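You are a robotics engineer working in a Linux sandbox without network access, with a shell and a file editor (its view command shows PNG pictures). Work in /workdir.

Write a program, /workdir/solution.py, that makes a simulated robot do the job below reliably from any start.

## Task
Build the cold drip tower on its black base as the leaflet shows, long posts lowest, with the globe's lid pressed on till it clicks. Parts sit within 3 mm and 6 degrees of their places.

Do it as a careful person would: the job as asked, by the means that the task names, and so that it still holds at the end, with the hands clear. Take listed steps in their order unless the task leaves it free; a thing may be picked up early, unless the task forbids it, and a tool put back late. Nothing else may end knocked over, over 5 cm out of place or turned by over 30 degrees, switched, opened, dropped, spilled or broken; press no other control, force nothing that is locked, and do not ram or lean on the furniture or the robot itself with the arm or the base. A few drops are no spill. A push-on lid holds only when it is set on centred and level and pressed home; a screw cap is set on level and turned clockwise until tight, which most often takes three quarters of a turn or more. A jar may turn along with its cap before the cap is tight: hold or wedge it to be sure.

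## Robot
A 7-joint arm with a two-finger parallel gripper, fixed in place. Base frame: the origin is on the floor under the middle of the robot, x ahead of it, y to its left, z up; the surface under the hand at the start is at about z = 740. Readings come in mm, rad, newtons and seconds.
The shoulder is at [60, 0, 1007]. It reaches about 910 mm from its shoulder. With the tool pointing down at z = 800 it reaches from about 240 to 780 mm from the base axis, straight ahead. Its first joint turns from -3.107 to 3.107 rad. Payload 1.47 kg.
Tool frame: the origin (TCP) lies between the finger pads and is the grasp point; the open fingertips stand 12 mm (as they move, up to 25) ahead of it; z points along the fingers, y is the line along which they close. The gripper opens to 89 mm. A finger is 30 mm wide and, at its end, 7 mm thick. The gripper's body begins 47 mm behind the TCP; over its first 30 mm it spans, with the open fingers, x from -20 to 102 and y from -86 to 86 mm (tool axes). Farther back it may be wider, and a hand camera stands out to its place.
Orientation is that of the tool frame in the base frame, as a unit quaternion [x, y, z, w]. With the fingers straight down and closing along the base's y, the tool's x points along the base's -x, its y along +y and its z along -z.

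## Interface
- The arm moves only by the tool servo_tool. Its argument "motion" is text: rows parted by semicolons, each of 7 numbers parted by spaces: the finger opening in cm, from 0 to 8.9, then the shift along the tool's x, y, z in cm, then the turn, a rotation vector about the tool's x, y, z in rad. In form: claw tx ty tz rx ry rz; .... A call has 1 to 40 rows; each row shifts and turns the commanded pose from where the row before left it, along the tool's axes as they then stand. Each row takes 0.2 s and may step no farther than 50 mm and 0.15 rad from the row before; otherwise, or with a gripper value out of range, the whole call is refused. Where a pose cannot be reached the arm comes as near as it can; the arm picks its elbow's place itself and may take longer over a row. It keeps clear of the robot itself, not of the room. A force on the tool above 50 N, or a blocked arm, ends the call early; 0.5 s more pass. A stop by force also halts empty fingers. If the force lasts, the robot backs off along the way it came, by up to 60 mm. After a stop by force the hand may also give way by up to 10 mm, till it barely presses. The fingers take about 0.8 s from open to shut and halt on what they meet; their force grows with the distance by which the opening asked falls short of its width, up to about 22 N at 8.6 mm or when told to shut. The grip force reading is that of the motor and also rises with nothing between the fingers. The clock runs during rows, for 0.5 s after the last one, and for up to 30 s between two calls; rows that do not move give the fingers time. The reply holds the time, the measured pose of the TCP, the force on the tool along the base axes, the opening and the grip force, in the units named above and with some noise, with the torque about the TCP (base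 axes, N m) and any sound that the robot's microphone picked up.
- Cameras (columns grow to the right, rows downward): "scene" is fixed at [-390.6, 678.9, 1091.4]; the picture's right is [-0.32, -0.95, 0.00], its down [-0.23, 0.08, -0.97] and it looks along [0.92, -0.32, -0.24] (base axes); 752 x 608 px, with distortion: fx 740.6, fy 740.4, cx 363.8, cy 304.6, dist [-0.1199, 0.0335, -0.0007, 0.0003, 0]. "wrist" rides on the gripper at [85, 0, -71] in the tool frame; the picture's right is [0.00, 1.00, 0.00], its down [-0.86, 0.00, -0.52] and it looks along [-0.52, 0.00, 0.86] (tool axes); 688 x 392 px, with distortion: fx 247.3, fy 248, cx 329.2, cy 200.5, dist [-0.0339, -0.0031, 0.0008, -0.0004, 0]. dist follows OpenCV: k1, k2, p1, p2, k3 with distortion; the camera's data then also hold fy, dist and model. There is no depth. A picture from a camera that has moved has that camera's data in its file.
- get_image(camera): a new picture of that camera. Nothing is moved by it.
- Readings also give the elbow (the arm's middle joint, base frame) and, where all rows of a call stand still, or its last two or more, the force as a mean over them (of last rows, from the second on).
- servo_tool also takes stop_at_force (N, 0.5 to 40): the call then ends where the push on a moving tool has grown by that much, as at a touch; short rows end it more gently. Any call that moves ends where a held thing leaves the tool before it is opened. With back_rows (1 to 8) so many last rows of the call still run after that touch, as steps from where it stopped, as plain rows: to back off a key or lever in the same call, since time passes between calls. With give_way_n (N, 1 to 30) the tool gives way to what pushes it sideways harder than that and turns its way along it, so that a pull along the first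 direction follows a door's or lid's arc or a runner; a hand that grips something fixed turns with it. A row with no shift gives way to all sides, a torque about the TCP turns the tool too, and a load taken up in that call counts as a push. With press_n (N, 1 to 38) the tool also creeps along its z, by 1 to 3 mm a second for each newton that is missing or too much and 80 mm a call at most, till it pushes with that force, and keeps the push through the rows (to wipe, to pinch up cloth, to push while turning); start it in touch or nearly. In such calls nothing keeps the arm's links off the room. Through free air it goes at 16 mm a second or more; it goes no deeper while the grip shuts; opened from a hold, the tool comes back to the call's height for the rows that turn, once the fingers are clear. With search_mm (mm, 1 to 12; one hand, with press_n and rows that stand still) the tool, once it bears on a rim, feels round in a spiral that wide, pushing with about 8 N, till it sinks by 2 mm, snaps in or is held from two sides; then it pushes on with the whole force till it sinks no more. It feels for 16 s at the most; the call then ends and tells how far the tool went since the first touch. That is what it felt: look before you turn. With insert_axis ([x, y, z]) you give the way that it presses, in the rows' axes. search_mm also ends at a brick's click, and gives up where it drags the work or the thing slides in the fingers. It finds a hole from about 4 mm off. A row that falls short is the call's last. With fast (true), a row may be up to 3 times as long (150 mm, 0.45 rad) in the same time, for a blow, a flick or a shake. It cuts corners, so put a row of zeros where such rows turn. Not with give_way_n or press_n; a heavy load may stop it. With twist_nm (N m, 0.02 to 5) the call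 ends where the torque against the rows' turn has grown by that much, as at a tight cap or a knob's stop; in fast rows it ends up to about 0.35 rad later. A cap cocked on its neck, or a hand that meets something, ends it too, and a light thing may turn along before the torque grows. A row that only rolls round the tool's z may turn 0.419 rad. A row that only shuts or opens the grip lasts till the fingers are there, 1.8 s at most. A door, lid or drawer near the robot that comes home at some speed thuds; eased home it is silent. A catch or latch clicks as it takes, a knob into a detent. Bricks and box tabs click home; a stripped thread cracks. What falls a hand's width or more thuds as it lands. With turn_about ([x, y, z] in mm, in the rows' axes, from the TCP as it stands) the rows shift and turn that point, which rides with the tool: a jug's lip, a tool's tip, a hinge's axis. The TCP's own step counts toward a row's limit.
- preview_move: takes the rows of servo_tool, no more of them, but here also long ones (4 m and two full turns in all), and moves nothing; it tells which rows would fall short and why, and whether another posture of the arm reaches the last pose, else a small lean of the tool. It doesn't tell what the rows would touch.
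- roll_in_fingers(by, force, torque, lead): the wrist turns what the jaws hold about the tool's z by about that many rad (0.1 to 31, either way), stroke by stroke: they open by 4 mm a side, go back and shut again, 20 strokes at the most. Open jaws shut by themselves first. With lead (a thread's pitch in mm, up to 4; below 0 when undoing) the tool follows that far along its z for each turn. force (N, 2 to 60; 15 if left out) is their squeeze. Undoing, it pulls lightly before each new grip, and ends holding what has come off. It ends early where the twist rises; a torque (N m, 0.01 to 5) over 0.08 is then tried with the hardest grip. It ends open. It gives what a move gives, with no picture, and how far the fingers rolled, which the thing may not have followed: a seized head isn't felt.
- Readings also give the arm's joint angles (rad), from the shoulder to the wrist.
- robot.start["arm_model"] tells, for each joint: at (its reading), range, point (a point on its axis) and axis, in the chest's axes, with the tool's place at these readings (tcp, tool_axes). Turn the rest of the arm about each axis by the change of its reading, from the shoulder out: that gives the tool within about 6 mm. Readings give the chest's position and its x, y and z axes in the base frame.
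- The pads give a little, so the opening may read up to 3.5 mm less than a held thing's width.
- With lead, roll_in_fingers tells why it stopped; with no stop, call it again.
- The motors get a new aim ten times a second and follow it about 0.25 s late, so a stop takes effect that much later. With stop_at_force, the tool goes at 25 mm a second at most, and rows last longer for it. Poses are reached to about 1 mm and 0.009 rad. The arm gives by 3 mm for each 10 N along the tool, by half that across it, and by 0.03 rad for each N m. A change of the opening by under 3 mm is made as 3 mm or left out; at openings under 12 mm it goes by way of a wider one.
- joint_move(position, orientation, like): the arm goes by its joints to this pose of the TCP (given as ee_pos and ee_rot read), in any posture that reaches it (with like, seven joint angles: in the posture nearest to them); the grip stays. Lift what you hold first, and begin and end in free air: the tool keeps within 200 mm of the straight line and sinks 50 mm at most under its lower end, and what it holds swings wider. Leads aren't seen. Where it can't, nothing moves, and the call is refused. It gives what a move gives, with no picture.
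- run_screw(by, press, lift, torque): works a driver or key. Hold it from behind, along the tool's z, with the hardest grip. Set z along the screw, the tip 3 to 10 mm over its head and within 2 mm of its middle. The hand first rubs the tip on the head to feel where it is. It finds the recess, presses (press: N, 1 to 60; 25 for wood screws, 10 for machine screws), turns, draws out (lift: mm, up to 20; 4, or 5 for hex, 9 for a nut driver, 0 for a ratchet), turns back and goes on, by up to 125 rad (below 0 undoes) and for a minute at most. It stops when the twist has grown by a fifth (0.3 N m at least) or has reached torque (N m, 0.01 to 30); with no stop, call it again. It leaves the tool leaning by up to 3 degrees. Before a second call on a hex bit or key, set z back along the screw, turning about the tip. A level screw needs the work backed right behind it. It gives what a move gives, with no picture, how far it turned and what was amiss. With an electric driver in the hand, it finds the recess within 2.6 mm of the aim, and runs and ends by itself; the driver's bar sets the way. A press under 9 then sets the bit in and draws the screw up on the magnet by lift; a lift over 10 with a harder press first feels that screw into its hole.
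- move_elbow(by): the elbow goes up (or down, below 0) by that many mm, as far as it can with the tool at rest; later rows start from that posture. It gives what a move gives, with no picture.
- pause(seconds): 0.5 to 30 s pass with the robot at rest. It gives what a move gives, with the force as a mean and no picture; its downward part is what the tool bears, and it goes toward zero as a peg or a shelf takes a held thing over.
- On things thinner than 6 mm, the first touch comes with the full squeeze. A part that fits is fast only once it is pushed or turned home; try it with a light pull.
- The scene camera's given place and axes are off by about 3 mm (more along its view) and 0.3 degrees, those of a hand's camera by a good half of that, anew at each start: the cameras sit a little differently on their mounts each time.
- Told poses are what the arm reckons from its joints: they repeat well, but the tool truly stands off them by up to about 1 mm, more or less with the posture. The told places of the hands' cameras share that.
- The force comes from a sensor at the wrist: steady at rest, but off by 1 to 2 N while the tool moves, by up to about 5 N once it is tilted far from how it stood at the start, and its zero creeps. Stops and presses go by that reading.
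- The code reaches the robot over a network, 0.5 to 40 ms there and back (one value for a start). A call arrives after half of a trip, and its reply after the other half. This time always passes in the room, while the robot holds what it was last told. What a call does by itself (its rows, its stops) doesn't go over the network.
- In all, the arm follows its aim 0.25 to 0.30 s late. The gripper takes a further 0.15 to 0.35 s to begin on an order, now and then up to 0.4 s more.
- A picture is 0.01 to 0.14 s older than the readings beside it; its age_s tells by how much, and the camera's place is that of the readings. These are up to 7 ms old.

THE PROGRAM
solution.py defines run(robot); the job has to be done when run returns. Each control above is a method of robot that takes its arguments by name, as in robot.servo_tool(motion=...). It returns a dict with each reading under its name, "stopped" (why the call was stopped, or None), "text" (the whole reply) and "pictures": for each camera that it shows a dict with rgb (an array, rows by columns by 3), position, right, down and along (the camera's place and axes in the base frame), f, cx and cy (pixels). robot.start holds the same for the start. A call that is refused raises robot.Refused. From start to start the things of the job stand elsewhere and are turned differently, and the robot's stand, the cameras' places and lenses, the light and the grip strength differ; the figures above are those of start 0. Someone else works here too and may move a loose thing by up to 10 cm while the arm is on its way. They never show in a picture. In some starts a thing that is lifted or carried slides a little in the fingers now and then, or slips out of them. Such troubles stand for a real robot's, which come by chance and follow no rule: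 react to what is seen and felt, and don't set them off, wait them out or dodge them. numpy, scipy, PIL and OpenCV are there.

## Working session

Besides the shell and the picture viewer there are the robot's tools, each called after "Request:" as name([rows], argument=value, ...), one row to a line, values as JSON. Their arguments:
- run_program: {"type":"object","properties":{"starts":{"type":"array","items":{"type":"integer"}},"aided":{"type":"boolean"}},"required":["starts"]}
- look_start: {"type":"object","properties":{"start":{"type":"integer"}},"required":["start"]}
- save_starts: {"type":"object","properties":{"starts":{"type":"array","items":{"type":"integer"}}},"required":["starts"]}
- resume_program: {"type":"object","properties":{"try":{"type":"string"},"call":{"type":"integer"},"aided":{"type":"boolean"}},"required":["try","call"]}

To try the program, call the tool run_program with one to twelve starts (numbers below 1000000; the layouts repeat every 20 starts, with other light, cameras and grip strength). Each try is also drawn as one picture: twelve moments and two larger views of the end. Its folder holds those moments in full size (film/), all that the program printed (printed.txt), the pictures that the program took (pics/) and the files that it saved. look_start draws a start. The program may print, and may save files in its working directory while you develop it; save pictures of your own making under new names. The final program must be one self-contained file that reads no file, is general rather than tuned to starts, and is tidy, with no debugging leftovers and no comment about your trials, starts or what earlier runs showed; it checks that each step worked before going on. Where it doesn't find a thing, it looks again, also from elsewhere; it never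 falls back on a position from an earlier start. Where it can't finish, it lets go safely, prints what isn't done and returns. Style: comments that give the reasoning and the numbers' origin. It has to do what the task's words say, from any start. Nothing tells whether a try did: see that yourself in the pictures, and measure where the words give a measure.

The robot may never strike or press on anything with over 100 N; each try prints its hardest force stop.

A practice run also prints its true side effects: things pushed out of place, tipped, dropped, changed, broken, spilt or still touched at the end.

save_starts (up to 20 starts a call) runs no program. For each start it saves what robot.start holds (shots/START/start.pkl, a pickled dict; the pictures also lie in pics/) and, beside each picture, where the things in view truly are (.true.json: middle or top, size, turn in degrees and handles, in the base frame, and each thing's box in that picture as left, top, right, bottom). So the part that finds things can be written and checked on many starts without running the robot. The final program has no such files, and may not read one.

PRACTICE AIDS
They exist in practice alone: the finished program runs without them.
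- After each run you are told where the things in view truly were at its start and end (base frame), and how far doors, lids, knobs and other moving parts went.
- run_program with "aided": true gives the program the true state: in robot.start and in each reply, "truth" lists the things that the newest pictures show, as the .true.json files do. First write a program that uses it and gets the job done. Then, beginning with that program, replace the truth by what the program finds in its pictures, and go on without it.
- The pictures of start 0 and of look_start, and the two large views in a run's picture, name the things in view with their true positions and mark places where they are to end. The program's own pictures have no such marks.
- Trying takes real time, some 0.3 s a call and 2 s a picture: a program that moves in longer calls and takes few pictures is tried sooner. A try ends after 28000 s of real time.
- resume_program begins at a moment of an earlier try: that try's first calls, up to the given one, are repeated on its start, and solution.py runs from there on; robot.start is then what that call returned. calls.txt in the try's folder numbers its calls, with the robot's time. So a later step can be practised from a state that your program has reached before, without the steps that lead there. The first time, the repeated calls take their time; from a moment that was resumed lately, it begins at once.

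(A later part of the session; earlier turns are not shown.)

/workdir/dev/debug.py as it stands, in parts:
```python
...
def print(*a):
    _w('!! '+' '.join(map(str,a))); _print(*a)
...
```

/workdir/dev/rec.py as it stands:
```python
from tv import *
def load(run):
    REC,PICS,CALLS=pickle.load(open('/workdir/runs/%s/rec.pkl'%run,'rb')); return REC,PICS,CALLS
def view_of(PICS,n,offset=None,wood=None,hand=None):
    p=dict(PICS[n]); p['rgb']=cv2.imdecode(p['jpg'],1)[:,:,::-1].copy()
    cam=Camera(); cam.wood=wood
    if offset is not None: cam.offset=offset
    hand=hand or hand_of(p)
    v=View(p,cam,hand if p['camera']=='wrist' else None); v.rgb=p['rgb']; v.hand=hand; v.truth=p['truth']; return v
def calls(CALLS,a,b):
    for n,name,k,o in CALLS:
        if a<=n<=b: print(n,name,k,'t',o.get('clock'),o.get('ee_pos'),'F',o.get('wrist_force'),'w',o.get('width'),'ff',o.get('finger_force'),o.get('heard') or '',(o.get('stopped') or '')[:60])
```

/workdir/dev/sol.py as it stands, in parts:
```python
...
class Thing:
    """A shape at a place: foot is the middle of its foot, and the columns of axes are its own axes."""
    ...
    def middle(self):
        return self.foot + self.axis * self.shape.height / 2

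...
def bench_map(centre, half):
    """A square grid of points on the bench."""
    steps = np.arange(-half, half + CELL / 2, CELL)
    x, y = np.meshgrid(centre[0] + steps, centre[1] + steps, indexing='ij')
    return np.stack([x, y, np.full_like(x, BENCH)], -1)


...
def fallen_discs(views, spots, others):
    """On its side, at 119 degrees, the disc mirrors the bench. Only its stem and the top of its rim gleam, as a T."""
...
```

```bash
cd /workdir && sed -n 140,400p src/40_plan.py
```

```text
def grasps_on(thing, aside):
    """All grasps worth trying, each with the angle between the hand and the thing's axis and with how poor it is."""
    fallen, plate = thing.tilt > 0.1, thing.kind == 'plate'
    holds = [HOLDS[thing.kind][:2]] + SIDE_HOLDS.get(thing.kind, []) * (aside and fallen)
    # A plate is best pinched half way between two of its small holes, where the posts' pins come through.
    offs = np.radians(np.arange(-60, 60, 12)) if plate else [0]
    pitches = range(-156, 157, 3) if thing.tilt > 2.6 else range(-120, 121, 8) if fallen else range(-96, 97, 8)
    for pitch in np.radians(sorted(pitches, key=abs)):
        for off in offs:
            for hold in holds:
                yield grasp_on(thing, *hold, pitch, off - np.pi / 6 * plate), abs(pitch), off ** 2 + (hold != holds[0])
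    if plate and aside and fallen:   # on its edge it is pinched by its faces, with the fingertips 22 mm in from the rim
        for off in offs:
            for roll in (0, np.pi):
                tool = turn_z(off) @ turn([0, -np.pi / 2, 0]) @ turn_z(np.pi / 2 + roll)
                yield Grasp(6 * UP - (49 + fingertip(12)) * tool[:, 2], tool, 6, 12), np.pi / 2, 0


def best_stance(thing, grasp, others, placing=False, failed=()):
    """The best way for the hand to stand on a thing with this grasp, or None; it shuns stances like the failed ones.
    The grasp may be spun freely about the thing's axis, but by thirds where a plate's holes have to meet the posts."""
    width, rise, fallen = grasp.width, HOLDS[thing.kind][3], thing.tilt > 0.1
    by_thirds = thing.kind == 'plate' and not (fallen and placing)
    spins = np.radians(np.arange(0, 360, 120 if by_thirds else 10))
    if thing.kind != 'plate':   # one of the spins has the pads side by side and level
        spins += fallen * np.arctan2(*thing.axes[2, 1::-1]) - np.arctan2(*grasp.tool[1::-1, 1])
    spun = thing.axes @ turn_z(spins)
    tcp, tool = thing.foot + spun @ grasp.tcp, spun @ grasp.tool
    strain = np.max([posture(place, tool)[3] for place in (tcp, tcp - BACK_OFF * tool[..., 2], tcp + rise * UP)], 0)
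    keep = (strain < 1) & (hand_room(tcp, tool, width, []) > (-3 if placing and not fallen else 0.8))
    if not keep.any():
        return None
    tcp, tool, strain = tcp[keep], tool[keep], strain[keep]
    back, above = tcp - BACK_OFF * tool[..., 2], tcp + rise * UP
    twist = np.array([to_polar(*pose)[5] for pose in zip(tcp, tool)])
    links = np.minimum(arm_room(tcp, tool, others), arm_room(back, tool, others))
    cost = (3 * strain ** 2 + 0.15 * twist ** 2 + 1.5 * np.arccos(np.clip(-tool[:, 2, 2], -1, 1)) ** 2
            + np.where(links > 0, 4 * ramp(links, 30, 0) ** 2, np.inf))
    for stance in failed:
        cost += 3 * ((np.linalg.norm(tcp - stance.tcp, axis=1) < 15) & (np.sum(tool * stance.tool, (1, 2)) > 2.85))
    shut = np.minimum(hand_room(tcp, tool, width, others, bench=False), hand_room(above, tool, width, others))
    # Inside the cylinder the fingers, whose model is a little stout, have room for 2.5 mm a side and no more.
    inside = placing and thing.kind == 'disc' and thing.foot[2] > BENCH + 50
    best = None
    for gap in (2.5,) if inside else (2.5, 6.0) if placing else (4.0, 7.0, 10.0):
        opening = min(width + 2 * gap, 88)
        clear = np.min([shut] + [hand_room(tcp + share * (back - tcp), tool, opening, others, bench=False)
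                                 for share in (0, 0.25, 0.5, 1)], 0)
        total = cost + np.where(clear > (-2 if inside else 0.5), 3 * ramp(clear, 8, -2) ** 2, np.inf) + 1.0 / gap
        if fallen:   # pads that are not level come nearer to the bench as they open, and its height is known to 2 mm
            total[hand_room(tcp, tool, opening, []) < 0.8 + 4 * np.abs(tool[:, 2, 1])] = np.inf
        i = np.argmin(total)
        if np.isfinite(total[i]) and (best is None or total[i] < best.cost):
            best = Stance(tcp[i], tool[i], grasp, opening, total[i])
    return best


def plan_move(thing, goals, others, failed=(), aside=False):
    """The stance for picking a thing up that serves best also at one of the goals, and that goal. The goals all
    have the same tilt, and each comes with what it costs later on. Gives None twice if there is no way."""
    best, least = (None, None), np.inf
    itself, tilt, soonest = Thing(thing.kind, (0, 0, 0)), goals[0][0].tilt, min(later for _, later in goals)
    # The hand has to lean at least by the difference between its angle to the thing's axis and the thing's tilt.
    trials = [(grasp, poor + (angle - tilt) ** 2, 1.5 * (angle - thing.tilt) ** 2, 1.5 * (angle - tilt) ** 2)
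              for grasp, angle, poor in grasps_on(thing, aside)]
    for grasp, poor, lean_here, lean_there in sorted(trials, key=lambda trial: sum(trial[1:])):
        if poor + lean_here + lean_there + soonest > least:
            break
        if hand_room(grasp.tcp[None], grasp.tool[None], grasp.width + 2, [itself], bench=False) < -0.3:
            continue
        pick = best_stance(thing, grasp, others, failed=failed)
        for goal, later in goals if pick else []:
            if poor + pick.cost + lean_there + later < least:
                cost = poor + pick.cost + cost_of(best_stance(goal, grasp, others, placing=True))
                if cost + later < least:
                    best, least = (pick._replace(cost=cost), goal), cost + later
    return best


def cost_of(stance):
    return stance.cost if stance else np.inf


def lying_on(thing, others):
    """Those of the others that lifting the thing would take along."""
    skin = thing.place(thing.shape.skin(6))
    swept = skin + np.arange(5, HOLDS[thing.kind][3], 5)[:, None, None] * UP
    return [other for other in others if other.middle[2] > thing.middle[2] and other.distance(swept).min() < -3]


def plan_shove(thing, others, inland):
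    """A level stroke of the shut fingertips that pushes a part about 45 mm toward free room, but not away from the
    inland cells of the bench: the hand's first place, its axes and its last place. Gives None if there is none."""
    skin = thing.place(thing.shape.skin(5))
    ways = level(np.radians(np.arange(0, 360, 15)))
    clear = room(skin + np.multiply.outer([0, 15, 30, 45], ways)[:, :, None], 0, others, bench=False)
    base = next(other for other in others if other.kind == 'base')
    # The hand has room from about 200 mm off the tower's middle, and works best 470 mm from the shoulder's axis.
    worth = [min(gap, 30) + min(flat_gap(end, base.foot), 200) / 3 - abs(flat_gap(end, SHOULDER) - 470) / 6
             for gap, end in zip(clear[-1], thing.heart + 45 * ways)]
    # Hands that are nearly upright and little twisted come first.
    leans = [(0, 0), *(0.4 * ways[::3, :2]), *(0.8 * ways[::3, :2])]
    tools = from_polar([[*to_polar(thing.heart, DOWN)[:3], *lean, twist] for lean in leans
                        for twist in sorted(np.arange(-2, 2.1, 0.5), key=abs)])[1]
    lowest = np.r_[thing.heart[:2], skin[:, 2].min()] - fingertip(0) * tools[..., 2]
    lowest[:, 2] += np.abs(tools[:, 2, :2]) @ [15, 7]   # for the fingertips' lowest corner
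    # The fingertips pass just over what the part lies on, or else over the posts' board or a plate beside it.
    for i, lift in itertools.product(np.argsort(worth)[::-1], (3, 13)):
        now, then = (np.linalg.norm((inland - thing.heart - far * ways[i])[:, :2], axis=1).min() for far in (0, 45))
        if clear[1:, i].min() < min(clear[0, i], 0) - 1 or then > now + CELL:
            continue   # it would push something else along, or go toward the bench's edge
        first, fits = lowest + lift * UP, np.arange(len(tools))
        for _ in range(20):
            first[hand_room(first, tools, 0, [thing], bench=False) < 3] -= 5 * ways[i]
        for along, off in itertools.product((0, 50, 17, 34), (0, 25, BACK_OFF)):
            tcp, tool = (first + along * ways[i] - off * tools[..., 2])[fits], tools[fits]
            fits = fits[(hand_room(tcp, tool, 0, others if along else others + [thing]) > 1.5)
                        & (arm_room(tcp, tool, others) > 10) & (posture(tcp, tool)[3] < 0.9)]
        if len(fits):
            return first[fits[0]], tools[fits[0]], first[fits[0]] + 50 * ways[i]
    return None


def polar_path(corners, split=1):
    """Poses along straight lines in polar terms, a row of the servo apart at most, or split into finer steps."""
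    steps = [corners[0][None]]
    for a, b in zip(corners[:-1], corners[1:]):
        change = np.abs(b - a)
        length = np.linalg.norm([change[0], change[2], change[1] * max(a[0], b[0])])
        count = int(split * max(length / 36, (np.linalg.norm(change[3:5]) + change[5] + change[1]) / 0.13)) + 1
        steps.append(np.linspace(a, b, count + 1)[1:])
    return from_polar(np.concatenate(steps))


def arches(start, end, floor):
    """The corners of plain paths that go up, across and down, the lowest from the floor up first."""

    def raised(polar, height, ease):
        """A pose over this one; where that is out of reach it is drawn in, and its lean is eased."""
        polar = polar.copy()
        polar[2] = max(polar[2], height)
        polar[3:5] *= ease
        while polar[0] > 300 and np.linalg.norm(posture(*from_polar(polar))[1] - SHOULDER) > 625:
            polar[0] -= 10
        return polar

    for height in [max(min(start[2], end[2]), floor), *np.arange(max(start[2], end[2], floor), 1240, 35)]:
        for ease in (1.0, 0.4) if np.abs([start[3:5], end[3:5]]).max() > 0.2 else (1.0,):
            yield np.array([start, raised(start, height, 1), raised(start, height, ease),
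                            raised(end, height, ease), raised(end, height, 1), end])


def bend(arch, flaws):
    """Moves an arch's corners by trial and error till its legs have hardly any flaws. Its top is never lowered."""
    corners = plain = np.insert(arch, [1, -1], 0.6 * arch[[0, -1]] + 0.4 * arch[[1, -2]], axis=0)
    lowest = plain[[0, 0, 2, 3, 4, 5, 7, 7], 2]
    spread = np.array([30, 0.06, 30, 0.15, 0.15, 0.25])   # each of these moves the hand by about 30 mm
    dice = np.random.default_rng(0)

    def cost(trial):
        return flaws(trial).sum() + 0.1 * np.linalg.norm((trial - plain) / spread, axis=1).sum()

    for _ in range(500):
        if flaws(corners).max() < 3:
            break
        # A run of inner corners next to a flawed leg is moved as one.
        near = dice.choice(7, p=flaws(corners) / flaws(corners).sum()) + dice.integers(2)
        first, last = np.clip(near + (dice.geometric(0.6, 2) - 1) * [-1, 1], 1, 6)
        trial = corners.copy()
        trial[first:last + 1] += spread * dice.normal(size=6) * dice.integers(2, size=6) * dice.choice([0.3, 1, 2])
        trial[:, 2] = np.maximum(trial[:, 2], lowest)
        corners = min(corners, trial, key=cost)
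    return corners


def plan_path(start, end, opening, load, things, floor):
    """A path between two polar poses that is in reach and leaves 24 mm round the hand, the arm and the load (points in
    tool axes), or near its ends about as much as there is at those ends. Where no plain arch does that, the best one
    is bent round what is in its way, and taken slowly so that the arm does not cut its corners."""

    def clearance(tcp, tool):
        clear = np.minimum(hand_room(tcp, tool, opening, things), arm_room(tcp, tool, things))
        if len(load):
            clear = np.minimum(clear, room(tcp[:, None] + load @ tool.transpose(0, 2, 1), 0, things))
        return clear

    @functools.lru_cache(maxsize=None)
    def flaw(*leg):
        """By how many mm a leg comes too near, weighed up to 4 times where room is short, and how far it strains."""
        tcp, tool = polar_path(np.array(leg), 3)
        wanted = np.min(at_ends - 1 + 0.2 * np.linalg.norm(tcp[:, None] - ends[0], axis=-1), 1).clip(max=24)
        strained = in_reach * np.sum(posture(tcp, tool)[3] >= 1)
        lack = (wanted - clearance(tcp, tool)) * 32 / (8 + wanted.clip(min=0))
        return np.max(lack, initial=0) + (10 + strained if strained else 0)

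    def flaws(corners):
        return np.array([flaw(tuple(a), tuple(b)) for a, b in zip(corners[:-1], corners[1:])])

    ends = from_polar([start, end])
    at_ends, in_reach, tried = clearance(*ends), posture(*ends)[3].max() < 1, []
    for arch in arches(start, end, floor):
        if flaws(arch).max() < 1:
            return polar_path(arch)
        tried.append(arch)
    best = min(tried, key=lambda arch: flaws(arch).sum() + arch[2, 2] / 100)
    if flaws(best).max() < 5:
        return polar_path(best)
    path = polar_path(bend(best, flaws), 3)
    if clearance(*path).min() < min(*at_ends, 2) - 2:
        raise Trouble('there is no clear way for the hand')
    return path


def looking_at(point, eye, twist=0.0):
    """The tool's pose with its camera at eye and the point a little above the picture's middle, where the
    fingers do not cover it. The camera is on the hand's outer side, or so much twisted away from there."""
    sight = unit(point - eye)
    right = turn_z(twist) @ unit(np.cross(eye - SHOULDER, UP))
    right = unit(right - sight * (right @ sight))
    along = turn(-0.25 * right) @ sight
    tool = Rotation.from_matrix(np.c_[right, np.cross(along, right), along] @ CAMERA_AXES.T).as_matrix()
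    return eye - tool @ CAMERA_PLACE, tool


def viewpoints(point, distance, count, opening, things):
    """Poses of the hand that show a point from so many different sides."""
    bearing = np.arctan2(point[1], point[0] - SHOULDER[0])
    sights = unit(np.array([np.tan(slant) * level(bearing + side) + UP for slant in (0.3, 0.6, 0.85)
                            for side in np.radians(np.arange(0, 360, 30))]))
    eyes = np.concatenate([point + scale * distance * sights for scale in (1, 1.25, 1.6)])
    sights = np.tile(sights, (3, 1))
    tcp, tool = (np.array(column) for column in zip(*[looking_at(point, eye) for eye in eyes]))
    clear = np.minimum(hand_room(tcp, tool, opening, things), arm_room(tcp, tool, things))
    blockers = [thing for thing in things if thing.distance(point) > 10]
    covered = np.array([hidden(point[None], eye, blockers)[0] for eye in eyes])
    strain = posture(tcp, tool)[3]
    # The fingertips stay above the height of the loose parts, as one of those may not be where it was seen.
    usable = (strain < 0.9) & (clear > 25) & (tcp[:, 2] > BENCH + 145)
    far = np.linalg.norm(eyes - point, axis=1) / distance
    worth = np.where(usable, -2.5 * strain - 0.5 * covered - 0.4 * far, -np.inf)
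    chosen = []
    while len(chosen) < count and np.isfinite(worth).any():
        apart = np.min([np.linalg.norm(sights - sights[i], axis=1) for i in chosen], 0) if chosen else 1 - sights[:, 2]
        chosen.append(np.argmax(worth + np.minimum(apart, 0.9)))
        worth[chosen[-1]] = -np.inf
    return [(tcp[i], tool[i]) for i in chosen]
```

```bash
cd /workdir && tail -n +108 runs/043_start414/log.txt | cut -c1-160 | head -40; cd dev; cat > t70.py <<'E'
from rec import *
R,P,C=load('043_start414')
ks=[k for k in sorted(P) if 150<=k<=160]
print(ks)
ims=[cv2.imdecode(P[k]['jpg'],1) for k in ks[:4]]
cv2.imwrite('t.png',np.vstack([np.hstack(ims[:2]),np.hstack(ims[2:4])]))
for t in P[ks[-1]]['truth']['things'] if isinstance(P[ks[-1]]['truth'],dict) else P[ks[-1]]['truth']:
    print(t['name'],t['centre'],t.get('tilt'))
E
python3 t70.py
```

```text
!! Setback: there is no way to take the disc
  317 found short post score 0.72 at [240.4 588.1 791. ] ERR[-0.6  0.1  0. ] tilt 0/0
  323 tower plate support 0.59 moved [-0.1 -0.2  0. ] ERR[-0.1  0.1  0. ] tilt 0/0 yaw -0.1 TRIAL ERR[-0.2 -0.1  0. ] tilt 0/0 yaw -0.1
  323 checked cylinder seated 0.45 astray 0.46 ERR[-0.4 -0.2 -0. ] tilt 0/0 TRIAL ERR[-0.1 -0.   0.7] tilt 0/0
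  346 tower plate support 0.60 moved [0.  0.1 0. ] ERR[-0.2 -0.1 -0. ] tilt 0/0 yaw -0.1 TRIAL ERR[-0.2 -0.  -0. ] tilt 0/0 yaw 0.0
  346 checked cylinder seated 0.43 astray 0.43 ERR[-0.4 -0.1 -0. ] tilt 0/0 TRIAL ERR[-1.6  0.6  0.5] tilt 2/0
  362 found short post score 0.72 at [240.2 588.2 791. ] ERR[-0.8  0.2  0. ] tilt 0/0
  368 tower plate support 0.58 moved [-0.  0.  0.] ERR[-0.2 -0.  -0. ] tilt 0/0 yaw 0.0 TRIAL ERR[-0.2 -0.  -0. ] tilt 0/0 yaw 0.1
  368 checked cylinder seated 0.43 astray 0.45 ERR[-0.4 -0.1 -0. ] tilt 0/0 TRIAL ERR[ 0.3 -0.   0.9] tilt 1/0
  390 tower plate support 0.61 moved [ 0. -0.  0.] ERR[-0.2 -0.  -0. ] tilt 0/0 yaw 0.1 TRIAL ERR[-0.2 -0.  -0. ] tilt 0/0 yaw 0.1
  390 checked cylinder seated 0.38 astray 0.40 ERR[-0.4 -0.1 -0. ] tilt 0/0 TRIAL ERR[-1.2  2.7  1.4] tilt 4/0
  406 found short post score 0.72 at [240.3 588.1 791. ] ERR[-0.7  0.1  0. ] tilt 0/0
  412 tower plate support 0.58 moved [ 0.2 -0.1  0. ] ERR[-0.2 -0.  -0. ] tilt 0/0 yaw 0.1 TRIAL ERR[-0.  -0.1 -0. ] tilt 0/0 yaw 0.2
  412 checked cylinder seated 0.45 astray 0.46 ERR[-0.2 -0.2 -0. ] tilt 0/0 TRIAL ERR[ 0.1 -0.   0.7] tilt 0/0
  434 tower plate support 0.61 moved [-0.2  0.2  0. ] ERR[-0.  -0.1 -0. ] tilt 0/0 yaw 0.2 TRIAL ERR[-0.2  0.1 -0. ] tilt 0/0 yaw 0.2
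  434 checked cylinder seated 0.43 astray 0.44 ERR[-0.4  0.  -0. ] tilt 0/0 TRIAL ERR[-0.4  0.1  0.5] tilt 0/0
!! Setback: no disc is to be seen
!! Setback: no disc is to be seen
!! Setback: no disc is to be seen
!! Setback: no disc is to be seen
!! Setback: no disc is to be seen
!! Setback: no disc is to be seen
!! Setback: no disc is to be seen
!! Not done. Not on the tower: disc, spreader, short post, short post, short post, plate, globe, lid, rod. The lid has not clicked.
real time 1426 cpu 174
[153, 155, 157, 160]
tower base [433.0, 285.0, 754.0] 0
small carafe [433.0, 286.0, 793.0] 0
long post [468.0, 327.0, 815.0] 0
long post [379.0, 294.0, 815.0] 0
long post [452.0, 233.0, 815.0] 0
tower plate [221.0, 389.0, 746.0] 0
short post [156.0, 503.0, 791.0] 0
short post [199.0, 545.0, 791.0] 0
short post [241.0, 588.0, 791.0] 0
tower plate [432.0, 285.0, 858.0] 0
grounds cylinder [433.0, 285.0, 873.0] 0
filter disc [501.0, 128.0, 764.0] 89
drip spreader [593.0, -8.0, 748.0] 0
water globe [616.0, 255.0, 801.0] 0
drip valve rod [711.0, 67.0, 794.0] 1
globe lid [510.0, 96.0, 749.0] 0
```

```bash
cd /workdir && cat src/30_find.py
```

```text
# ------------------------------------------------------------------------------------- finding things

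CELL = 4.0                # of the maps of the bench
SEEN, SURE = 0.22, 0.42   # a part scores 0.35 to 0.8 where it is, and under 0.15 where there is nothing

# How each kind can come to rest, as (tilt in degrees, height of its lowest point over the bench). Posts stand
# on a 10 mm board, the rod 6 mm up in its stand, and glass may sit in the rack, on a plate or lean on something.
RESTS = {
    'base': [(0, 0)], 'plate': [(0, 0)],
    'long post': [(0, 10)], 'short post': [(0, 10)], 'rod': [(0, 6)],
    'lid': [(0, 0)], 'spreader': [(0, 0)], 'disc': [(0, 0)],
    'carafe': [(0, 0), (90, 0)],
    'cylinder': [(0, 0), (0, 6), (25, 0), (70, 0)],
    'globe': [(0, 0), (0, 13), (25, 0), (59, 0)],
}
# The further rests of parts that have been dropped or knocked: on their sides or heads, leaning on an edge, or on
# top of the posts' board or a plate (10 and 12 mm high) or the rack (34 mm).
FALLEN = {
    'long post': [(0, 0), (90, 0), (90, 11), (70, 0), (110, 0)],
    'short post': [(0, 0), (90, 0), (90, 11), (70, 0), (110, 0)],
    'rod': [(86, 0), (86, 11)],
    'lid': [(0, 11), (0, 34), (30, 0), (90, 0), (180, 0)], 'spreader': [(0, 11), (0, 34), (30, 0), (90, 0), (180, 0)],
    'disc': [(0, 11), (0, 34)], 'carafe': [(106, 0)], 'cylinder': [(90, 0)],
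}


def vote(views, stuff, points):
    """The share of the views that show this stuff at each point."""
    yes, asked = np.zeros(points.shape[:-1]), np.full(points.shape[:-1], 0.1 * len(views))
    for view in views:
        pixels, seen = view.project(points)
        weight = seen * (sample(view.telling(stuff), pixels) / 255)
        yes += np.minimum(sample(view.stuffs[stuff], pixels) / 255, weight)
        asked += weight
    return yes / asked


def bench_map(centre, half):
    """A square grid of points on the bench."""
    steps = np.arange(-half, half + CELL / 2, CELL)
    x, y = np.meshgrid(centre[0] + steps, centre[1] + steps, indexing='ij')
    return np.stack([x, y, np.full_like(x, BENCH)], -1)


def peaks(score, apart, least, most):
    """The cells of a map's highest separate peaks."""
    tops = np.argwhere((score == ndimage.maximum_filter(score, 2 * int(apart / CELL) + 1)) & (score > least))
    return [tuple(cell) for cell in sorted(tops, key=lambda cell: -score[tuple(cell)])[:most]]


def round_mean(layer, radius):
    size = 2 * int(radius / CELL) + 1
    disc = cv2.getStructuringElement(cv2.MORPH_ELLIPSE, (size, size)).astype(float)
    return cv2.filter2D(layer, -1, disc / disc.sum(), borderType=cv2.BORDER_CONSTANT)


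def likeness(thing, views, others):
    """From 0 to 1, how well the thing's silhouette and the patch of its colour cover each other."""
    both, either = 0.0, 100.0
    for view in views:
        if not view.project(thing.middle)[1]:
            continue
        eye = view.pose()[0]
        away = np.linalg.norm(thing.heart - eye)
        own = view.silhouette(thing, thing.shape.bare)
        rim = cv2.dilate(own, np.ones((3, 3), np.uint8), iterations=int(7 * view.focal[0] / away) + 1)
        x, y, w, h = cv2.boundingRect(rim)
        box = np.s_[y:y + h, x:x + w]
        weight = view.telling(thing.shape.stuff)[box] / 255.0 * rim[box]
        for other in others:
            if other is thing or other.shape.stuff == 'wood':
                continue
            apart = np.linalg.norm(np.cross(unit(thing.middle - eye), other.middle - eye))
            if apart < other.span + thing.span * np.linalg.norm(other.middle - eye) / away:
                covered = view.silhouette(other, other.shape.bare)[box] > 0
                if np.linalg.norm(other.middle - eye) < away and other.shape.stuff != 'glass':
                    weight[covered] = 0
                elif other.shape.stuff == thing.shape.stuff:
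                    weight[covered & (own[box] == 0)] = 0
        colour = np.minimum(view.stuffs[thing.shape.stuff][box] / 255.0, weight)
        both += (colour * own[box]).sum()
        either += np.where(own[box], weight, colour).sum()
    if thing.kind == 'disc' and thing.tilt > 1.5:   # on its side only about a quarter of it looks like steel
        return min(4 * both / either, 0.6)
    return both / either


def presence(thing, views, others):
    """From 0 to 1, how well both the edges and the colours in the views speak for a thing just where it is."""
    outlines = [Edges(thing, view, others, 2) for view in views]
    sure = [edges.pull(np.zeros(len(edges.points)), 1.2)[1] for edges in outlines]
    return float(np.sqrt(sum(map(np.sum, sure)) / max(sum(map(len, sure)), 20) * likeness(thing, views, others)))


def overlaps(thing, other):
    """Whether two things would fill much of the same room."""
    if np.linalg.norm(thing.middle - other.middle) > thing.span + other.span:
        return False
    points = thing.shape.skin(8)
    if thing.shape.radius < 10:   # all the skin of a post can lie on that of another
        points = np.r_[points, points * [0, 0, 1]]
    depth = -other.distance(thing.place(points)).min()
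    allowed = 5 if other.kind == 'base' else min(7, max(thing.shape.radius, other.shape.radius) / 3)
    return depth > allowed or np.linalg.norm(thing.middle - other.middle) < 15


def find_yaw(thing, views):
    """Turns a base or plate so that its three pins or holes fall where the ring through them changes colour."""
    angles = np.radians(np.arange(0, 360, 2))
    ring = thing.place(56 * level(angles) + (24 if thing.kind == 'base' else 12) * UP)
    change = np.zeros(len(angles))
    for view in views:
        seen = view.shows(ring)
        if seen.sum() > 40:
            mixes = sample(view.mixes, view.project(ring)[0])
            around = ndimage.median_filter(mixes, (15, 1), mode='wrap')
            change += seen * np.minimum(np.linalg.norm(mixes - around, axis=1), 3)
    change = ndimage.uniform_filter1d(change.reshape(3, -1).sum(0), 3, mode='wrap')
    thing.axes = thing.axes @ turn_z(angles[np.argmax(change)])


def find_shaft(rod, views, tilts):
    """Turns a rod about its knob to where a thin line of steel leaves that at one of these tilts, if there is one."""
    axes = np.array([turn(tilt * level(np.radians(np.arange(0, 360, 2)))) for tilt in tilts])
    knob = rod.heart
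    steel = vote(views, 'steel', knob - np.arange(15, 80, 4)[:, None] * axes[:, :, None, :, 2]).mean(-1)
    line = steel - ndimage.median_filter(steel, (1, 25), mode='wrap')   # broad grey, such as paper, drops out
    if line.max() > 0.18:
        rod.axes = axes[np.unravel_index(np.argmax(line), line.shape)]
        rod.foot += knob - rod.heart
    return line.max() > 0.18


def settle(thing, views, others, reaches=(8, 4, 3)):
    """Fits a thing that rests somewhere, and gives the share of its outline that lies on edges."""
    heights = BENCH + np.array([0] + [lift for tilt, lift in RESTS[thing.kind] if not tilt])
    yaw = 0.05 * thing.shape.keyed
    if thing.shape.stuff != 'glass' and thing.tilt < 0.1 and np.abs(heights - thing.foot[2]).min() < 0.5:
        return fit([(thing, freedom(5, 0, 0, yaw))], views, others, reaches)[0]
    support = fit([(thing, freedom(5, 3, 0.15, 0.2))], views, others, reaches)[0]
    if 0.1 < thing.tilt < np.pi - 0.15:   # glass on its 8 mm spout falls over before it leans this far
        return support
    thing.shift(np.r_[0, 0, 0, turn_between(thing.axis, UP * np.sign(thing.axis[2]))])
    heights = heights + thing.shape.height * (thing.tilt > 1)
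    rest = heights[np.argmin(np.abs(heights - thing.foot[2]))]
    known = abs(rest - thing.foot[2]) < 5
    thing.foot[2] = rest if known else thing.foot[2]
    return fit([(thing, freedom(3, 0 if known else 2, 0, yaw))], views, others, (4, 3))[0]


def rated(thing, views, others):
    """Fits a thing and gives it a score from 0 to 1."""
    thing.score = np.sqrt(settle(thing, views, others) * likeness(thing, views, others))
    return thing


def with_best_lean(glass, views, others):
    """The bulk of the globe or the cylinder, round a point 47 mm up, shows far better than the way it leans.
    So all leans about that point are tried, 10 degrees apart."""
    leans = [tilt * level(bearing) for tilt in np.radians(np.arange(10, 70, 10))
             for bearing in np.arange(0, 2 * np.pi, np.radians(10) / np.sin(tilt))]
    trials = [Thing(glass.kind, glass.foot + 47 * (glass.axis - axes[:, 2]), axes) for axes in turn(leans)]
    trial = rated(max(trials, key=lambda trial: likeness(trial, views, others)), views, others)
    return max(rated(glass, views, others), trial, key=lambda thing: thing.score)


def with_best_end(post, views, others):
    """The long sides of a lying post fix all but its place along its axis and which end is which."""
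    trials = [Thing(post.kind, post.middle + slide * post.axis - axes[:, 2] * post.shape.height / 2, axes)
              for axes in (post.axes, post.axes @ turn([np.pi, 0, 0])) for slide in np.arange(-51, 52, 3)]
    return rated(max(trials, key=lambda trial: presence(trial, views, others)), views, others)


def candidates(kind, rests, views, grid, allowed, others, most):
    """Fitted poses of this kind, each with a score, at so many of the spots that show its colour."""
    shape = SHAPES[kind]
    marks = shape.skin(shape.radius / 2.5)
    marks = marks[marks[:, 2] >= shape.bare]
    heart = marks.mean(0)
    marks = (marks[::len(marks) // 70 + 1] - heart) * 0.93
    poses = []   # for each rest: the axes that it can have, and the height of the heart
    for tilt, lift in rests:
        axes = turn(np.radians(tilt) * level(np.linspace(0, 2 * np.pi, 16 if tilt else 1, endpoint=False)))
        poses.append((axes, BENCH + lift - ((shape.skin(5) - heart) @ axes[0].T)[:, 2].min()))
    score = np.zeros(allowed.shape)
    for height in {round(height / 10) * 10 for _, height in poses}:
        layer = np.zeros(allowed.shape)
        layer[allowed] = vote(views, shape.stuff, grid[allowed] + (height - BENCH) * UP)
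        for other in others:
            if other.shape.stuff == shape.stuff:
                layer[other.distance(grid + (height - BENCH) * UP) < 4] = 0
        score = np.maximum(score, round_mean(layer, shape.radius))
    nudges = (bench_map([0, 0], 12) - BENCH * UP).reshape(-1, 3)
    found = []
    for cell in peaks(score * allowed, max(shape.radius, 20), 0.15, most):
        trials = []
        for axes, height in poses:
            hearts = grid[cell] + (height - BENCH) * UP + nudges[::1 if len(axes) == 1 else 2]
            shares = vote(views, shape.stuff, hearts[:, None, None] + marks @ axes.transpose(0, 2, 1)).mean(-1)
            best = shares.max(0)
            bearings = np.flatnonzero((best >= np.roll(best, 1)) & (best >= np.roll(best, -1)))
            for j in bearings[np.argsort(-best[bearings])][:2]:
                trials.append((best[j], Thing(kind, hearts[np.argmax(shares[:, j])] - axes[j] @ heart, axes[j])))
        for share, thing in trials:
            if share > max(0.2, max(share for share, _ in trials) - 0.12):
                if shape.keyed:
                    settle(thing, views, others, (8,))
                    find_yaw(thing, views)
                if shape.bare and thing.tilt > 0.1 and not find_shaft(thing, views, [thing.tilt]):
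                    continue
                found.append(rated(thing, views, others))
    return found


def fallen_discs(views, spots, others):
    """On its side, at 119 degrees, the disc mirrors the bench. Only its stem and the top of its rim gleam, as a T."""
    top = np.array([0, 23.0, 1.5])
    rim = 23 * level(np.radians(np.arange(45, 136, 7.5))) + 1.5 * UP
    gleams = np.r_[np.outer(np.arange(12, 35, 3), UP), rim] - top
    beside = np.array([(x, 0, z) for x in (-14, 14) for z in (20, 35)] + [(x, 32, 1.5) for x in (-12, 0, 12)]) - top
    axes = turn_z(np.radians(np.arange(0, 360, 10))) @ turn([np.radians(119), 0, 0])
    tops = spots + 41 * UP
    tops = tops[np.argsort(-vote(views, 'steel', tops))[:600]]
    on, off = (vote(views, 'steel', tops[:, None, None] + marks @ axes.transpose(0, 2, 1)).mean(-1)
               for marks in (gleams, beside))
    score, found = on - off, []
    while score.max() > 0.15 and len(found) < 6:
        i, j = np.unravel_index(np.argmax(score), score.shape)
        found.append(rated(Thing('disc', tops[i] - axes[j] @ top, axes[j]), views, others))
        score[np.ix_(np.linalg.norm(tops - tops[i], axis=1) < 25, axes[:, :, 2] @ axes[j, :, 2] > 0.6)] = 0
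    return [disc for disc in found if disc.tilt > 1.5]


def leaning_plate(views, spots, others, floor):
    """A plate that stands on its edge on the bench, or has caught on the posts over a floor of the tower, is
    sought all over, then in ever finer steps, where most of it and least of a ring round it falls on walnut."""
    own = [view.ignoring([other for other in others if other.shape.stuff == 'walnut']) for view in views]
    ring = level(np.linspace(0, 2 * np.pi, 16, endpoint=False))
    marks = np.r_[66 * ring, 46 * ring[::2], 26 * ring[::4], 80 * ring]
    weights = np.where(np.linalg.norm(marks, axis=1) < 71, 1.0, -1.0)

    def best_of(poses):
        """A pose is the middle's place, the lowest edge's height over the bench and a turn about a level axis."""
        tilts = np.linalg.norm(poses[:, 3:], axis=1)
        middles = poses[:, :3] + np.outer(BENCH + 71 * np.sin(tilts) + 6 * np.abs(np.cos(tilts)), UP)
        axes = turn(np.c_[poses[:, 3:], 0 * tilts])
        i = np.argmax(vote(own, 'walnut', middles[:, None] + marks @ axes.transpose(0, 2, 1)) @ weights)
        return poses[i], Thing('plate', middles[i] - 6 * axes[i, :, 2], axes[i])

    walnut = np.max([vote(own, 'walnut', spots + (floor + height) * UP) for height in (20, 45, 70)], 0)
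    places = np.unique(np.round(spots[np.argsort(-walnut)[:1500], :2] / 16), axis=0) * 16
    lifts = floor + np.arange(0, 130, 21) if floor else [0]
    leans = np.concatenate([tilt * ring[:, :2] for tilt in (0.3, 0.8, 1.3)])
    pose, plate = best_of(np.array([[*place, lift, *lean] for place in places for lift in lifts for lean in leans]))
    steps = np.array(list(itertools.product((-1, 0, 1), repeat=5))) * [8, 8, 8 * bool(floor), 0.12, 0.12]
    for scale in (1, 1, 1, 0.5, 0.5, 0.25):
        pose, plate = best_of(pose + scale * steps)
    settle(plate, views, others, (8, 4))
    find_yaw(plate, views)
    return [plate] if rated(plate, views, others).score > SURE else []


# Kinds that could be taken for one another are sought together. Large parts come before the small ones of the
# same colour, and glass, which is the faintest, comes last.
GROUPS = [['base'], ['plate'], ['long post', 'short post'], ['rod'], ['lid'], ['spreader'], ['disc'],
          ['carafe', 'cylinder', 'globe']]


def find_parts(wanted, views, grid, allowed, known, fallen=False, floor=0.0):
    """Finds the wanted kinds, each as often as it is listed, clear of the known things."""
    bases = [thing for thing in known if thing.kind == 'base']

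    def rank(thing):
        """The kit is laid out within about 450 mm of its base; what stands farther off may be other people's."""
        return thing.score * (1 - 0.4 * ramp(flat_gap(thing.foot, bases[0].foot), 480, 650) if bases else 1)

    found = []
    for group in GROUPS:
        missing = [kind for kind in wanted if kind in group]
        pool = []
        for kind in dict.fromkeys(missing):
            rests = [(tilt, floor + lift) for tilt, lift in RESTS[kind] + FALLEN.get(kind, []) * fallen]
            paper = [thing for thing in known if thing.kind == 'leaflet' and kind == 'disc']   # it is as grey as steel
            own = [view.ignoring(paper) for view in views] if paper else views
            pool += candidates(kind, rests, own, grid, allowed, known + found, 2 * len(missing) + 2)
            if fallen and kind == 'disc' and allowed.any() and not floor:
                pool += fallen_discs(own, grid[allowed], known + found)
            if fallen and kind == 'plate' and allowed.any():
                pool += leaning_plate(own, grid[allowed], known + found, floor)
        for thing in sorted(pool, key=rank, reverse=True):
            if rank(thing) > 0.3 and thing.kind in missing and not any(
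                    overlaps(thing, other) for other in known + found if other.shape.stuff != 'wood'):
                missing.remove(thing.kind)
                found.append(thing)
    for i, thing in enumerate(found):
        if thing.kind == 'globe':
            found[i] = with_best_lean(thing, views, without(known + found, thing))
        elif thing.kind.endswith('post') and thing.tilt > 0.5:
            found[i] = with_best_end(thing, views, without(known + found, thing))
    return found


def best_match(template, angles, allowed):
    """The score, cell and angle at which a template fits best. template(u, v, angle) gives pairs of a map and
    its weights, for offsets u along and v across the angle."""
    offsets = bench_map([0, 0], 260) - BENCH * UP
    best = (-np.inf, None, None)
    for angle in angles:
        pairs = template(offsets @ level(angle), offsets @ level(angle + np.pi / 2), angle)
        score = sum(cv2.filter2D(np.float32(layer), -1, np.float32(weights), borderType=cv2.BORDER_CONSTANT)
                    for layer, weights in pairs)
        cell = np.unravel_index(np.argmax(np.where(allowed, score, -np.inf)), score.shape)
        best = max(best, (score[cell], cell, angle), key=lambda match: match[0])
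    return best


def find_bench(views, grid):
    """The cells of the map that are on the bench: all that its largest patch of wood encloses."""
    wood = ndimage.binary_opening(round_mean(vote(views, 'wood', grid), 10) > 0.55, iterations=3)
    labels, count = ndimage.label(wood)
    if not count:
        return wood
    cells = np.argwhere(labels == 1 + np.argmax(np.bincount(labels.ravel())[1:]))
    return cv2.fillConvexPoly(np.zeros(wood.shape, np.uint8), cv2.convexHull(cells[:, ::-1].astype(np.int32)), 1) > 0


def find_leaflets(views, grid, bench):
    """Leaflets stand on a straight foot with white behind it and wood before it, and lean back by 30 degrees."""
    wood = vote(views, 'wood', grid)
    white = ndimage.grey_closing(vote(views, 'steel', grid), 9) * (1 - wood)
    leaflets = []

    def template(u, v, _):
        along = np.abs(u) < 210
        behind, before = along & (v > 0) & (v < 50), along & (v < 0) & (v > -30)
        ends = (np.abs(np.abs(u) - 230) < 20) & (v > 0) & (v < 50)
        return [(white, (behind * 1.0 - before - ends) / behind.sum()), (wood, -1.0 * behind / behind.sum())]

    allowed = ndimage.binary_erosion(bench, iterations=8)   # the grey floor behind the bench's edge looks much the same
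    for _ in range(2):
        score, cell, angle = best_match(template, np.radians(np.arange(0, 360, 5)), allowed)
        if score < 0.3:
            break
        score, cell, angle = best_match(template, angle + np.radians(np.arange(-3, 4)), allowed)
        leaflets.append(Thing('leaflet', grid[cell], turn_z(angle) @ turn([-np.radians(28), 0, 0])))
        allowed &= np.linalg.norm(grid - grid[cell], axis=-1) > 400
    return leaflets


def find_rack(views, grid, allowed):
    """The rack is wood on wood, so it is known by the edges of its top and of its two holes."""
    top = grid + SHAPES['rack'].height * UP
    slopes, count = np.zeros((2,) + allowed.shape), np.zeros(allowed.shape)
    for view in views:
        pixels, seen = view.project(top)
        seen = ndimage.binary_erosion(seen & (sample(view.open, pixels) > 200))
        light = sample(view.mixes, pixels)[..., 2]
        slopes += seen * np.tanh(np.array(np.gradient(light)) / 0.6)
        count += seen
    slopes /= count + 1

    def template(u, v, angle):
        # The top is lighter than the shadow round it and in its holes.
        holes = np.hypot(np.abs(u) - 45, v) - 23
        lit = ramp(np.minimum(np.minimum(95 - np.abs(u), 42.5 - np.abs(v)), holes), -3, 3)
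        weights = np.array(np.gradient(lit)) * np.where(holes < 10, 2, 1)
        return zip(slopes, weights / np.abs(weights).sum())

    score, cell, angle = best_match(template, np.radians(np.arange(0, 180, 5)), allowed)
    score, cell, angle = best_match(template, angle + np.radians(np.arange(-3, 4)), allowed)
    return [Thing('rack', grid[cell], turn_z(angle))] if score > 0.2 else []
```

View /workdir/dev/t.png

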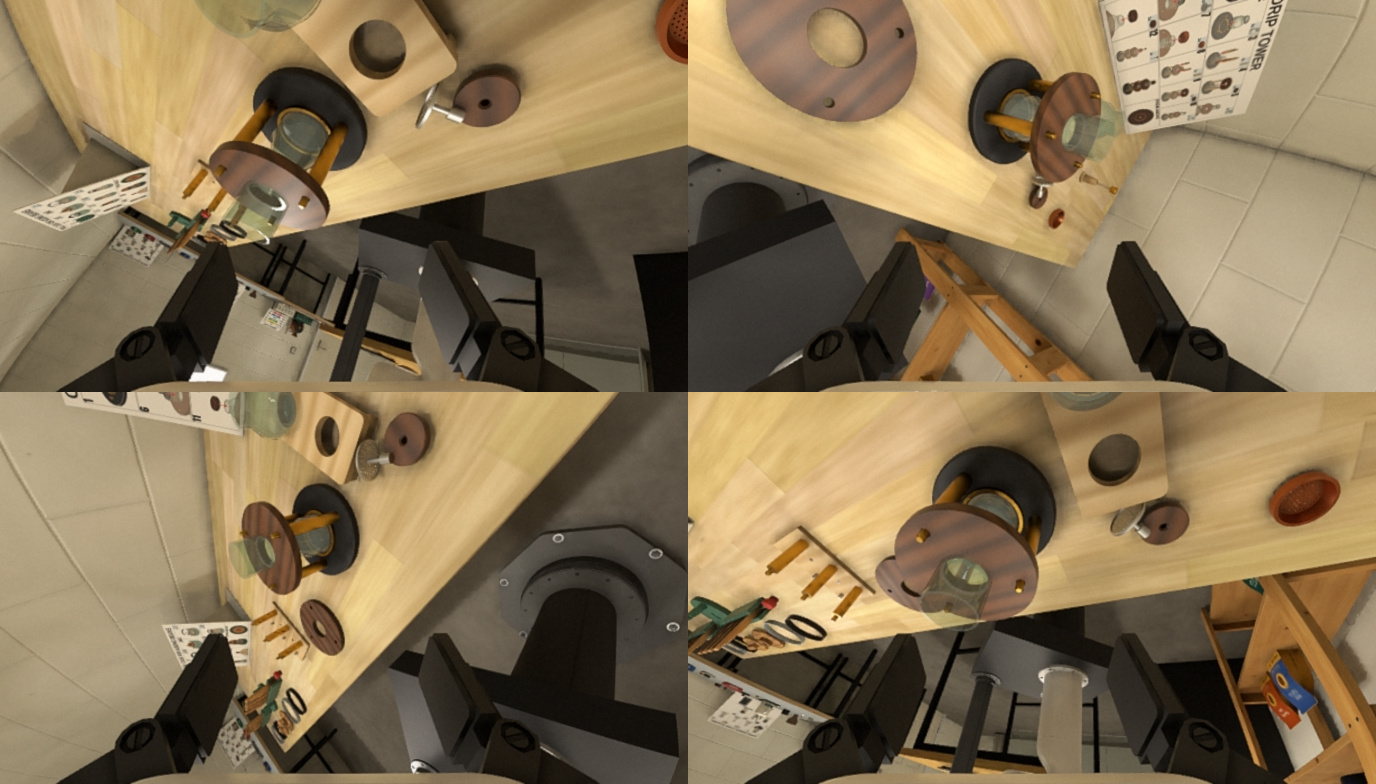

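```bash
cd /workdir/dev; cat > t70.py <<'E'
from rec import *
R,P,C=load('043_start414')
ks=[k for k in sorted(P) if 294<=k<=301]
print(ks)
ims=[cv2.imdecode(P[k]['jpg'],1)[:260,150:540] for k in ks[:4]]
cv2.imwrite('t.png',cv2.resize(np.vstack([np.hstack(ims[:2]),np.hstack(ims[2:4])]),None,fx=1.5,fy=1.5))
for k in (160,192,216,301):
  for t in P[k]['truth']['things'] if isinstance(P[k]['truth'],dict) else P[k]['truth']:
    if 'disc' in t['name']: print(k,t['name'],t['centre'],t.get('tilt'))
r=[r for r in R if r['pic']==301][0]
views=[view_of(P,k,r['offset'],r['wood']) for k in ks]
things=[Thing(*t) for t in r['things']]
print([(t.kind,t.foot.round()) for t in things if t.kind in('rack','lid','disc')])
grid=bench_map(np.array([506,145,740.]),200)
for d in fallen_discs(views,grid.reshape(-1,3),things): print(d.middle.round(),np.degrees(d.tilt).round(),d.score)
E
python3 t70.py
```

```text
[295, 297, 299, 301]
160 filter disc [501.0, 128.0, 764.0] 89
192 filter disc [483.0, 153.0, 768.0] 54
216 filter disc [483.0, 153.0, 768.0] 54
301 filter disc [483.0, 153.0, 768.0] 54
[('rack', array([583., 223., 740.])), ('lid', array([608.,  93., 740.]))]
[706. 333. 754.] 118.0 0.0
[679. 328. 753.] 117.0 0.311090032888843
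[696. 304. 753.] 119.0 0.0
[413.   7. 753.] 121.0 0.12332959481371761
[483. 157. 754.] 119.0 0.18120656090030385
[694. 325. 752.] 118.0 0.21181773176282154
```

View /workdir/dev/t.png

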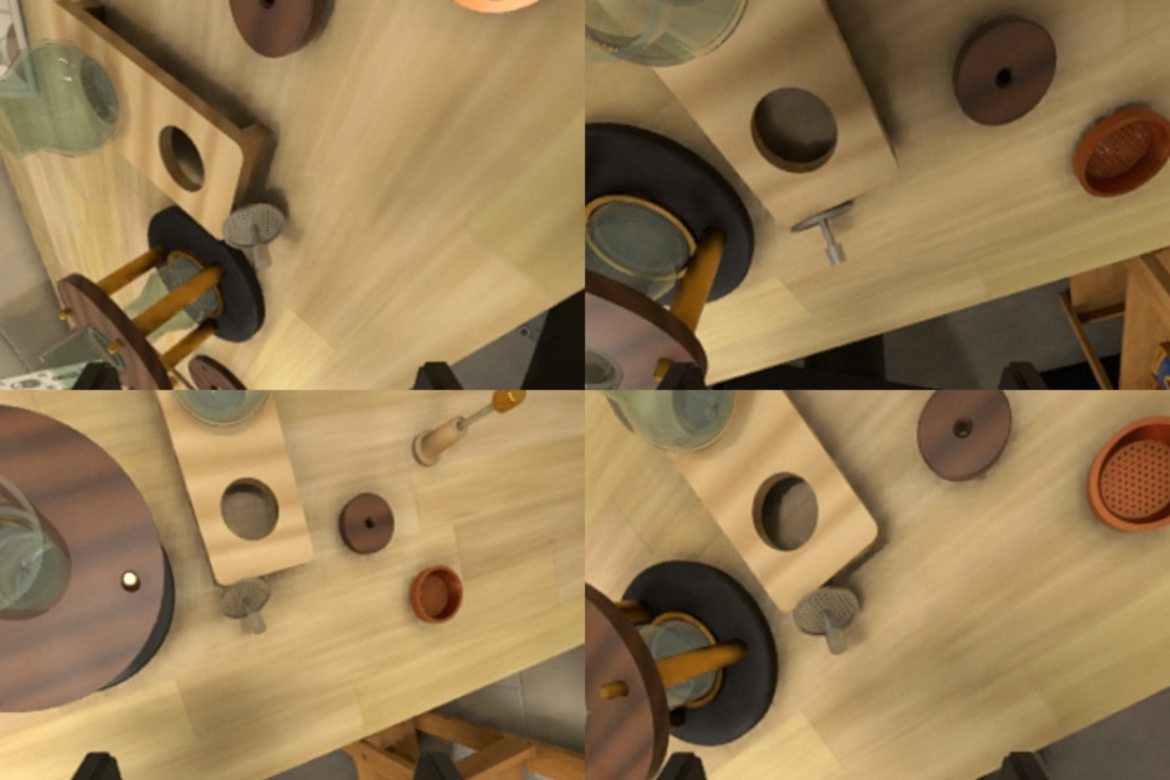

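```bash
cd /workdir/dev; cat drops.py | head -60; cd ..; grep -l -E "disc slipped" runs/0[2-4]*/printed.txt | while read f; do d=$(dirname $f); [ -f $d/rec.pkl ] && echo "$d $(grep -A1 'disc slipped' $d/log.txt | grep found | cut -c1-110 | tr '\n' '|')"; done
```

```text
# the look-again after each drop, as offline cases
from rec import *
import glob,re,os
def cases(pattern):
    for run in sorted(glob.glob('/workdir/runs/'+pattern)):
        if not os.path.exists(run+'/rec.pkl'): continue
        run=run.split('/')[-1]; L=open('/workdir/runs/%s/log.txt'%run).read()
        kinds=re.findall(r'Setback: the (.*) slipped out',L)
        if not kinds: continue
        R,P,C=load(run)
        ends=[]; last=0
        for l in L.splitlines():
            t=l.split()
            if t and t[0].isdigit(): last=int(t[0])
            if 'slipped out' in l: ends.append(last)
        for kind,n in zip(kinds,ends):
            r=[r for r in R if r['pic']<=n][-1]
            ks=[k for k in sorted(P) if k>n][:7]
            views=[view_of(P,k,r['offset'],r['wood']) for k in ks]
            known=[Thing(*t) for t in r['things']]
            hand=[o for m,_,_,o in C if m>n and 'ee_pos' in o][0]
            tr=[t for v in views for t in (v.truth['things'] if isinstance(v.truth,dict) else v.truth or []) if NAMES.get(t['name'])==kind and not any(k.kind==kind and np.linalg.norm(k.middle-t['centre'])<8 for k in known)]
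            yield run,kind,ks,views,known,np.r_[hand['ee_pos'][:2],760],(tr[-1] if tr else None)
if __name__=='__main__':
    import time
    for run,kind,ks,views,known,point,t in cases(sys.argv[1]):
        if len(sys.argv)>2 and not re.search(sys.argv[2],kind): continue
        grid=bench_map(point,200); t0=time.time()
        f=find_parts([kind],views[:4],grid,np.ones(grid.shape[:2],bool),known,True)
        print(run,ks[0],kind,'true',t and (t['centre'],t['tilt']),'moved %.0f'%flat_gap(point,t['centre']) if t else '','|',*['%.2f err %s tilt %.0f'%(x.score,(x.middle-(t['centre'] if t else 0)).round(),np.degrees(x.tilt)) for x in f],'%.0fs'%(time.time()-t0),flush=True)
runs/020_start224   221 found disc score 0.58 at [586.3 -91.1 757.5] ERR[-0.7  0.9  0.5] tilt 0/0|
runs/020_start231 
runs/020_start234   167 found disc score 0.55 at [399.6  65.8 757.5] ERR[-1.4 -0.2  0.5] tilt 0/0|
runs/021_start240 
runs/021_start242   264 found disc score 0.51 at [413.9 315.1 757.5] ERR[-0.1  1.1  0.5] tilt 0/0|
runs/021_start243 
runs/021_start244   168 found disc score 0.34 at [740.9 285.5 794.1] ERR[108.9  40.5  40.1] tilt 0/119|
runs/021_start247   53 found disc score 0.55 at [822.3 179.6 761.2] ERR[-0.7 -0.4  4.2] tilt 0/0|  443 found disc score 0.50 at [460.8 492.2 757.5] ERR[ 2.8 -1.8  0.5] tilt 0/0|
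runs/021_start248 
runs/021_start251 
runs/023_start261   141 found disc score 0.52 at [539.3  54.8 757.5] ERR[-0.7  0.8  0.5] tilt 0/0|
runs/023_start272 
runs/023_start273   210 found disc score 0.62 at [616.8 -39.7 757.5] ERR[0.8 0.3 0.5] tilt 0/0|  232 found disc score 0.63 at [613.6  20.2 757.5] ERR[0.6 0.2 0.5] tilt 0/0|
runs/023_start276   171 found disc score 0.40 at [582.8  86.9 753.1] ERR[ 0.8 -0.1 -0.9] tilt 120/119|
runs/023_start279   143 found disc score 0.69 at [588.2  20.7 757.5] ERR[0.2 0.7 0.5] tilt 0/0|
runs/024_start283 
runs/043_start414   160 found disc score 0.32 at [506.1 144.7 756. ] ERR[ 5.1 16.7 -8. ] tilt 121/89|
runs/043_start420   153 found disc score 0.56 at [679.9  23.3 757.5] ERR[-0.1  1.3  0.5] tilt 0/0|
```

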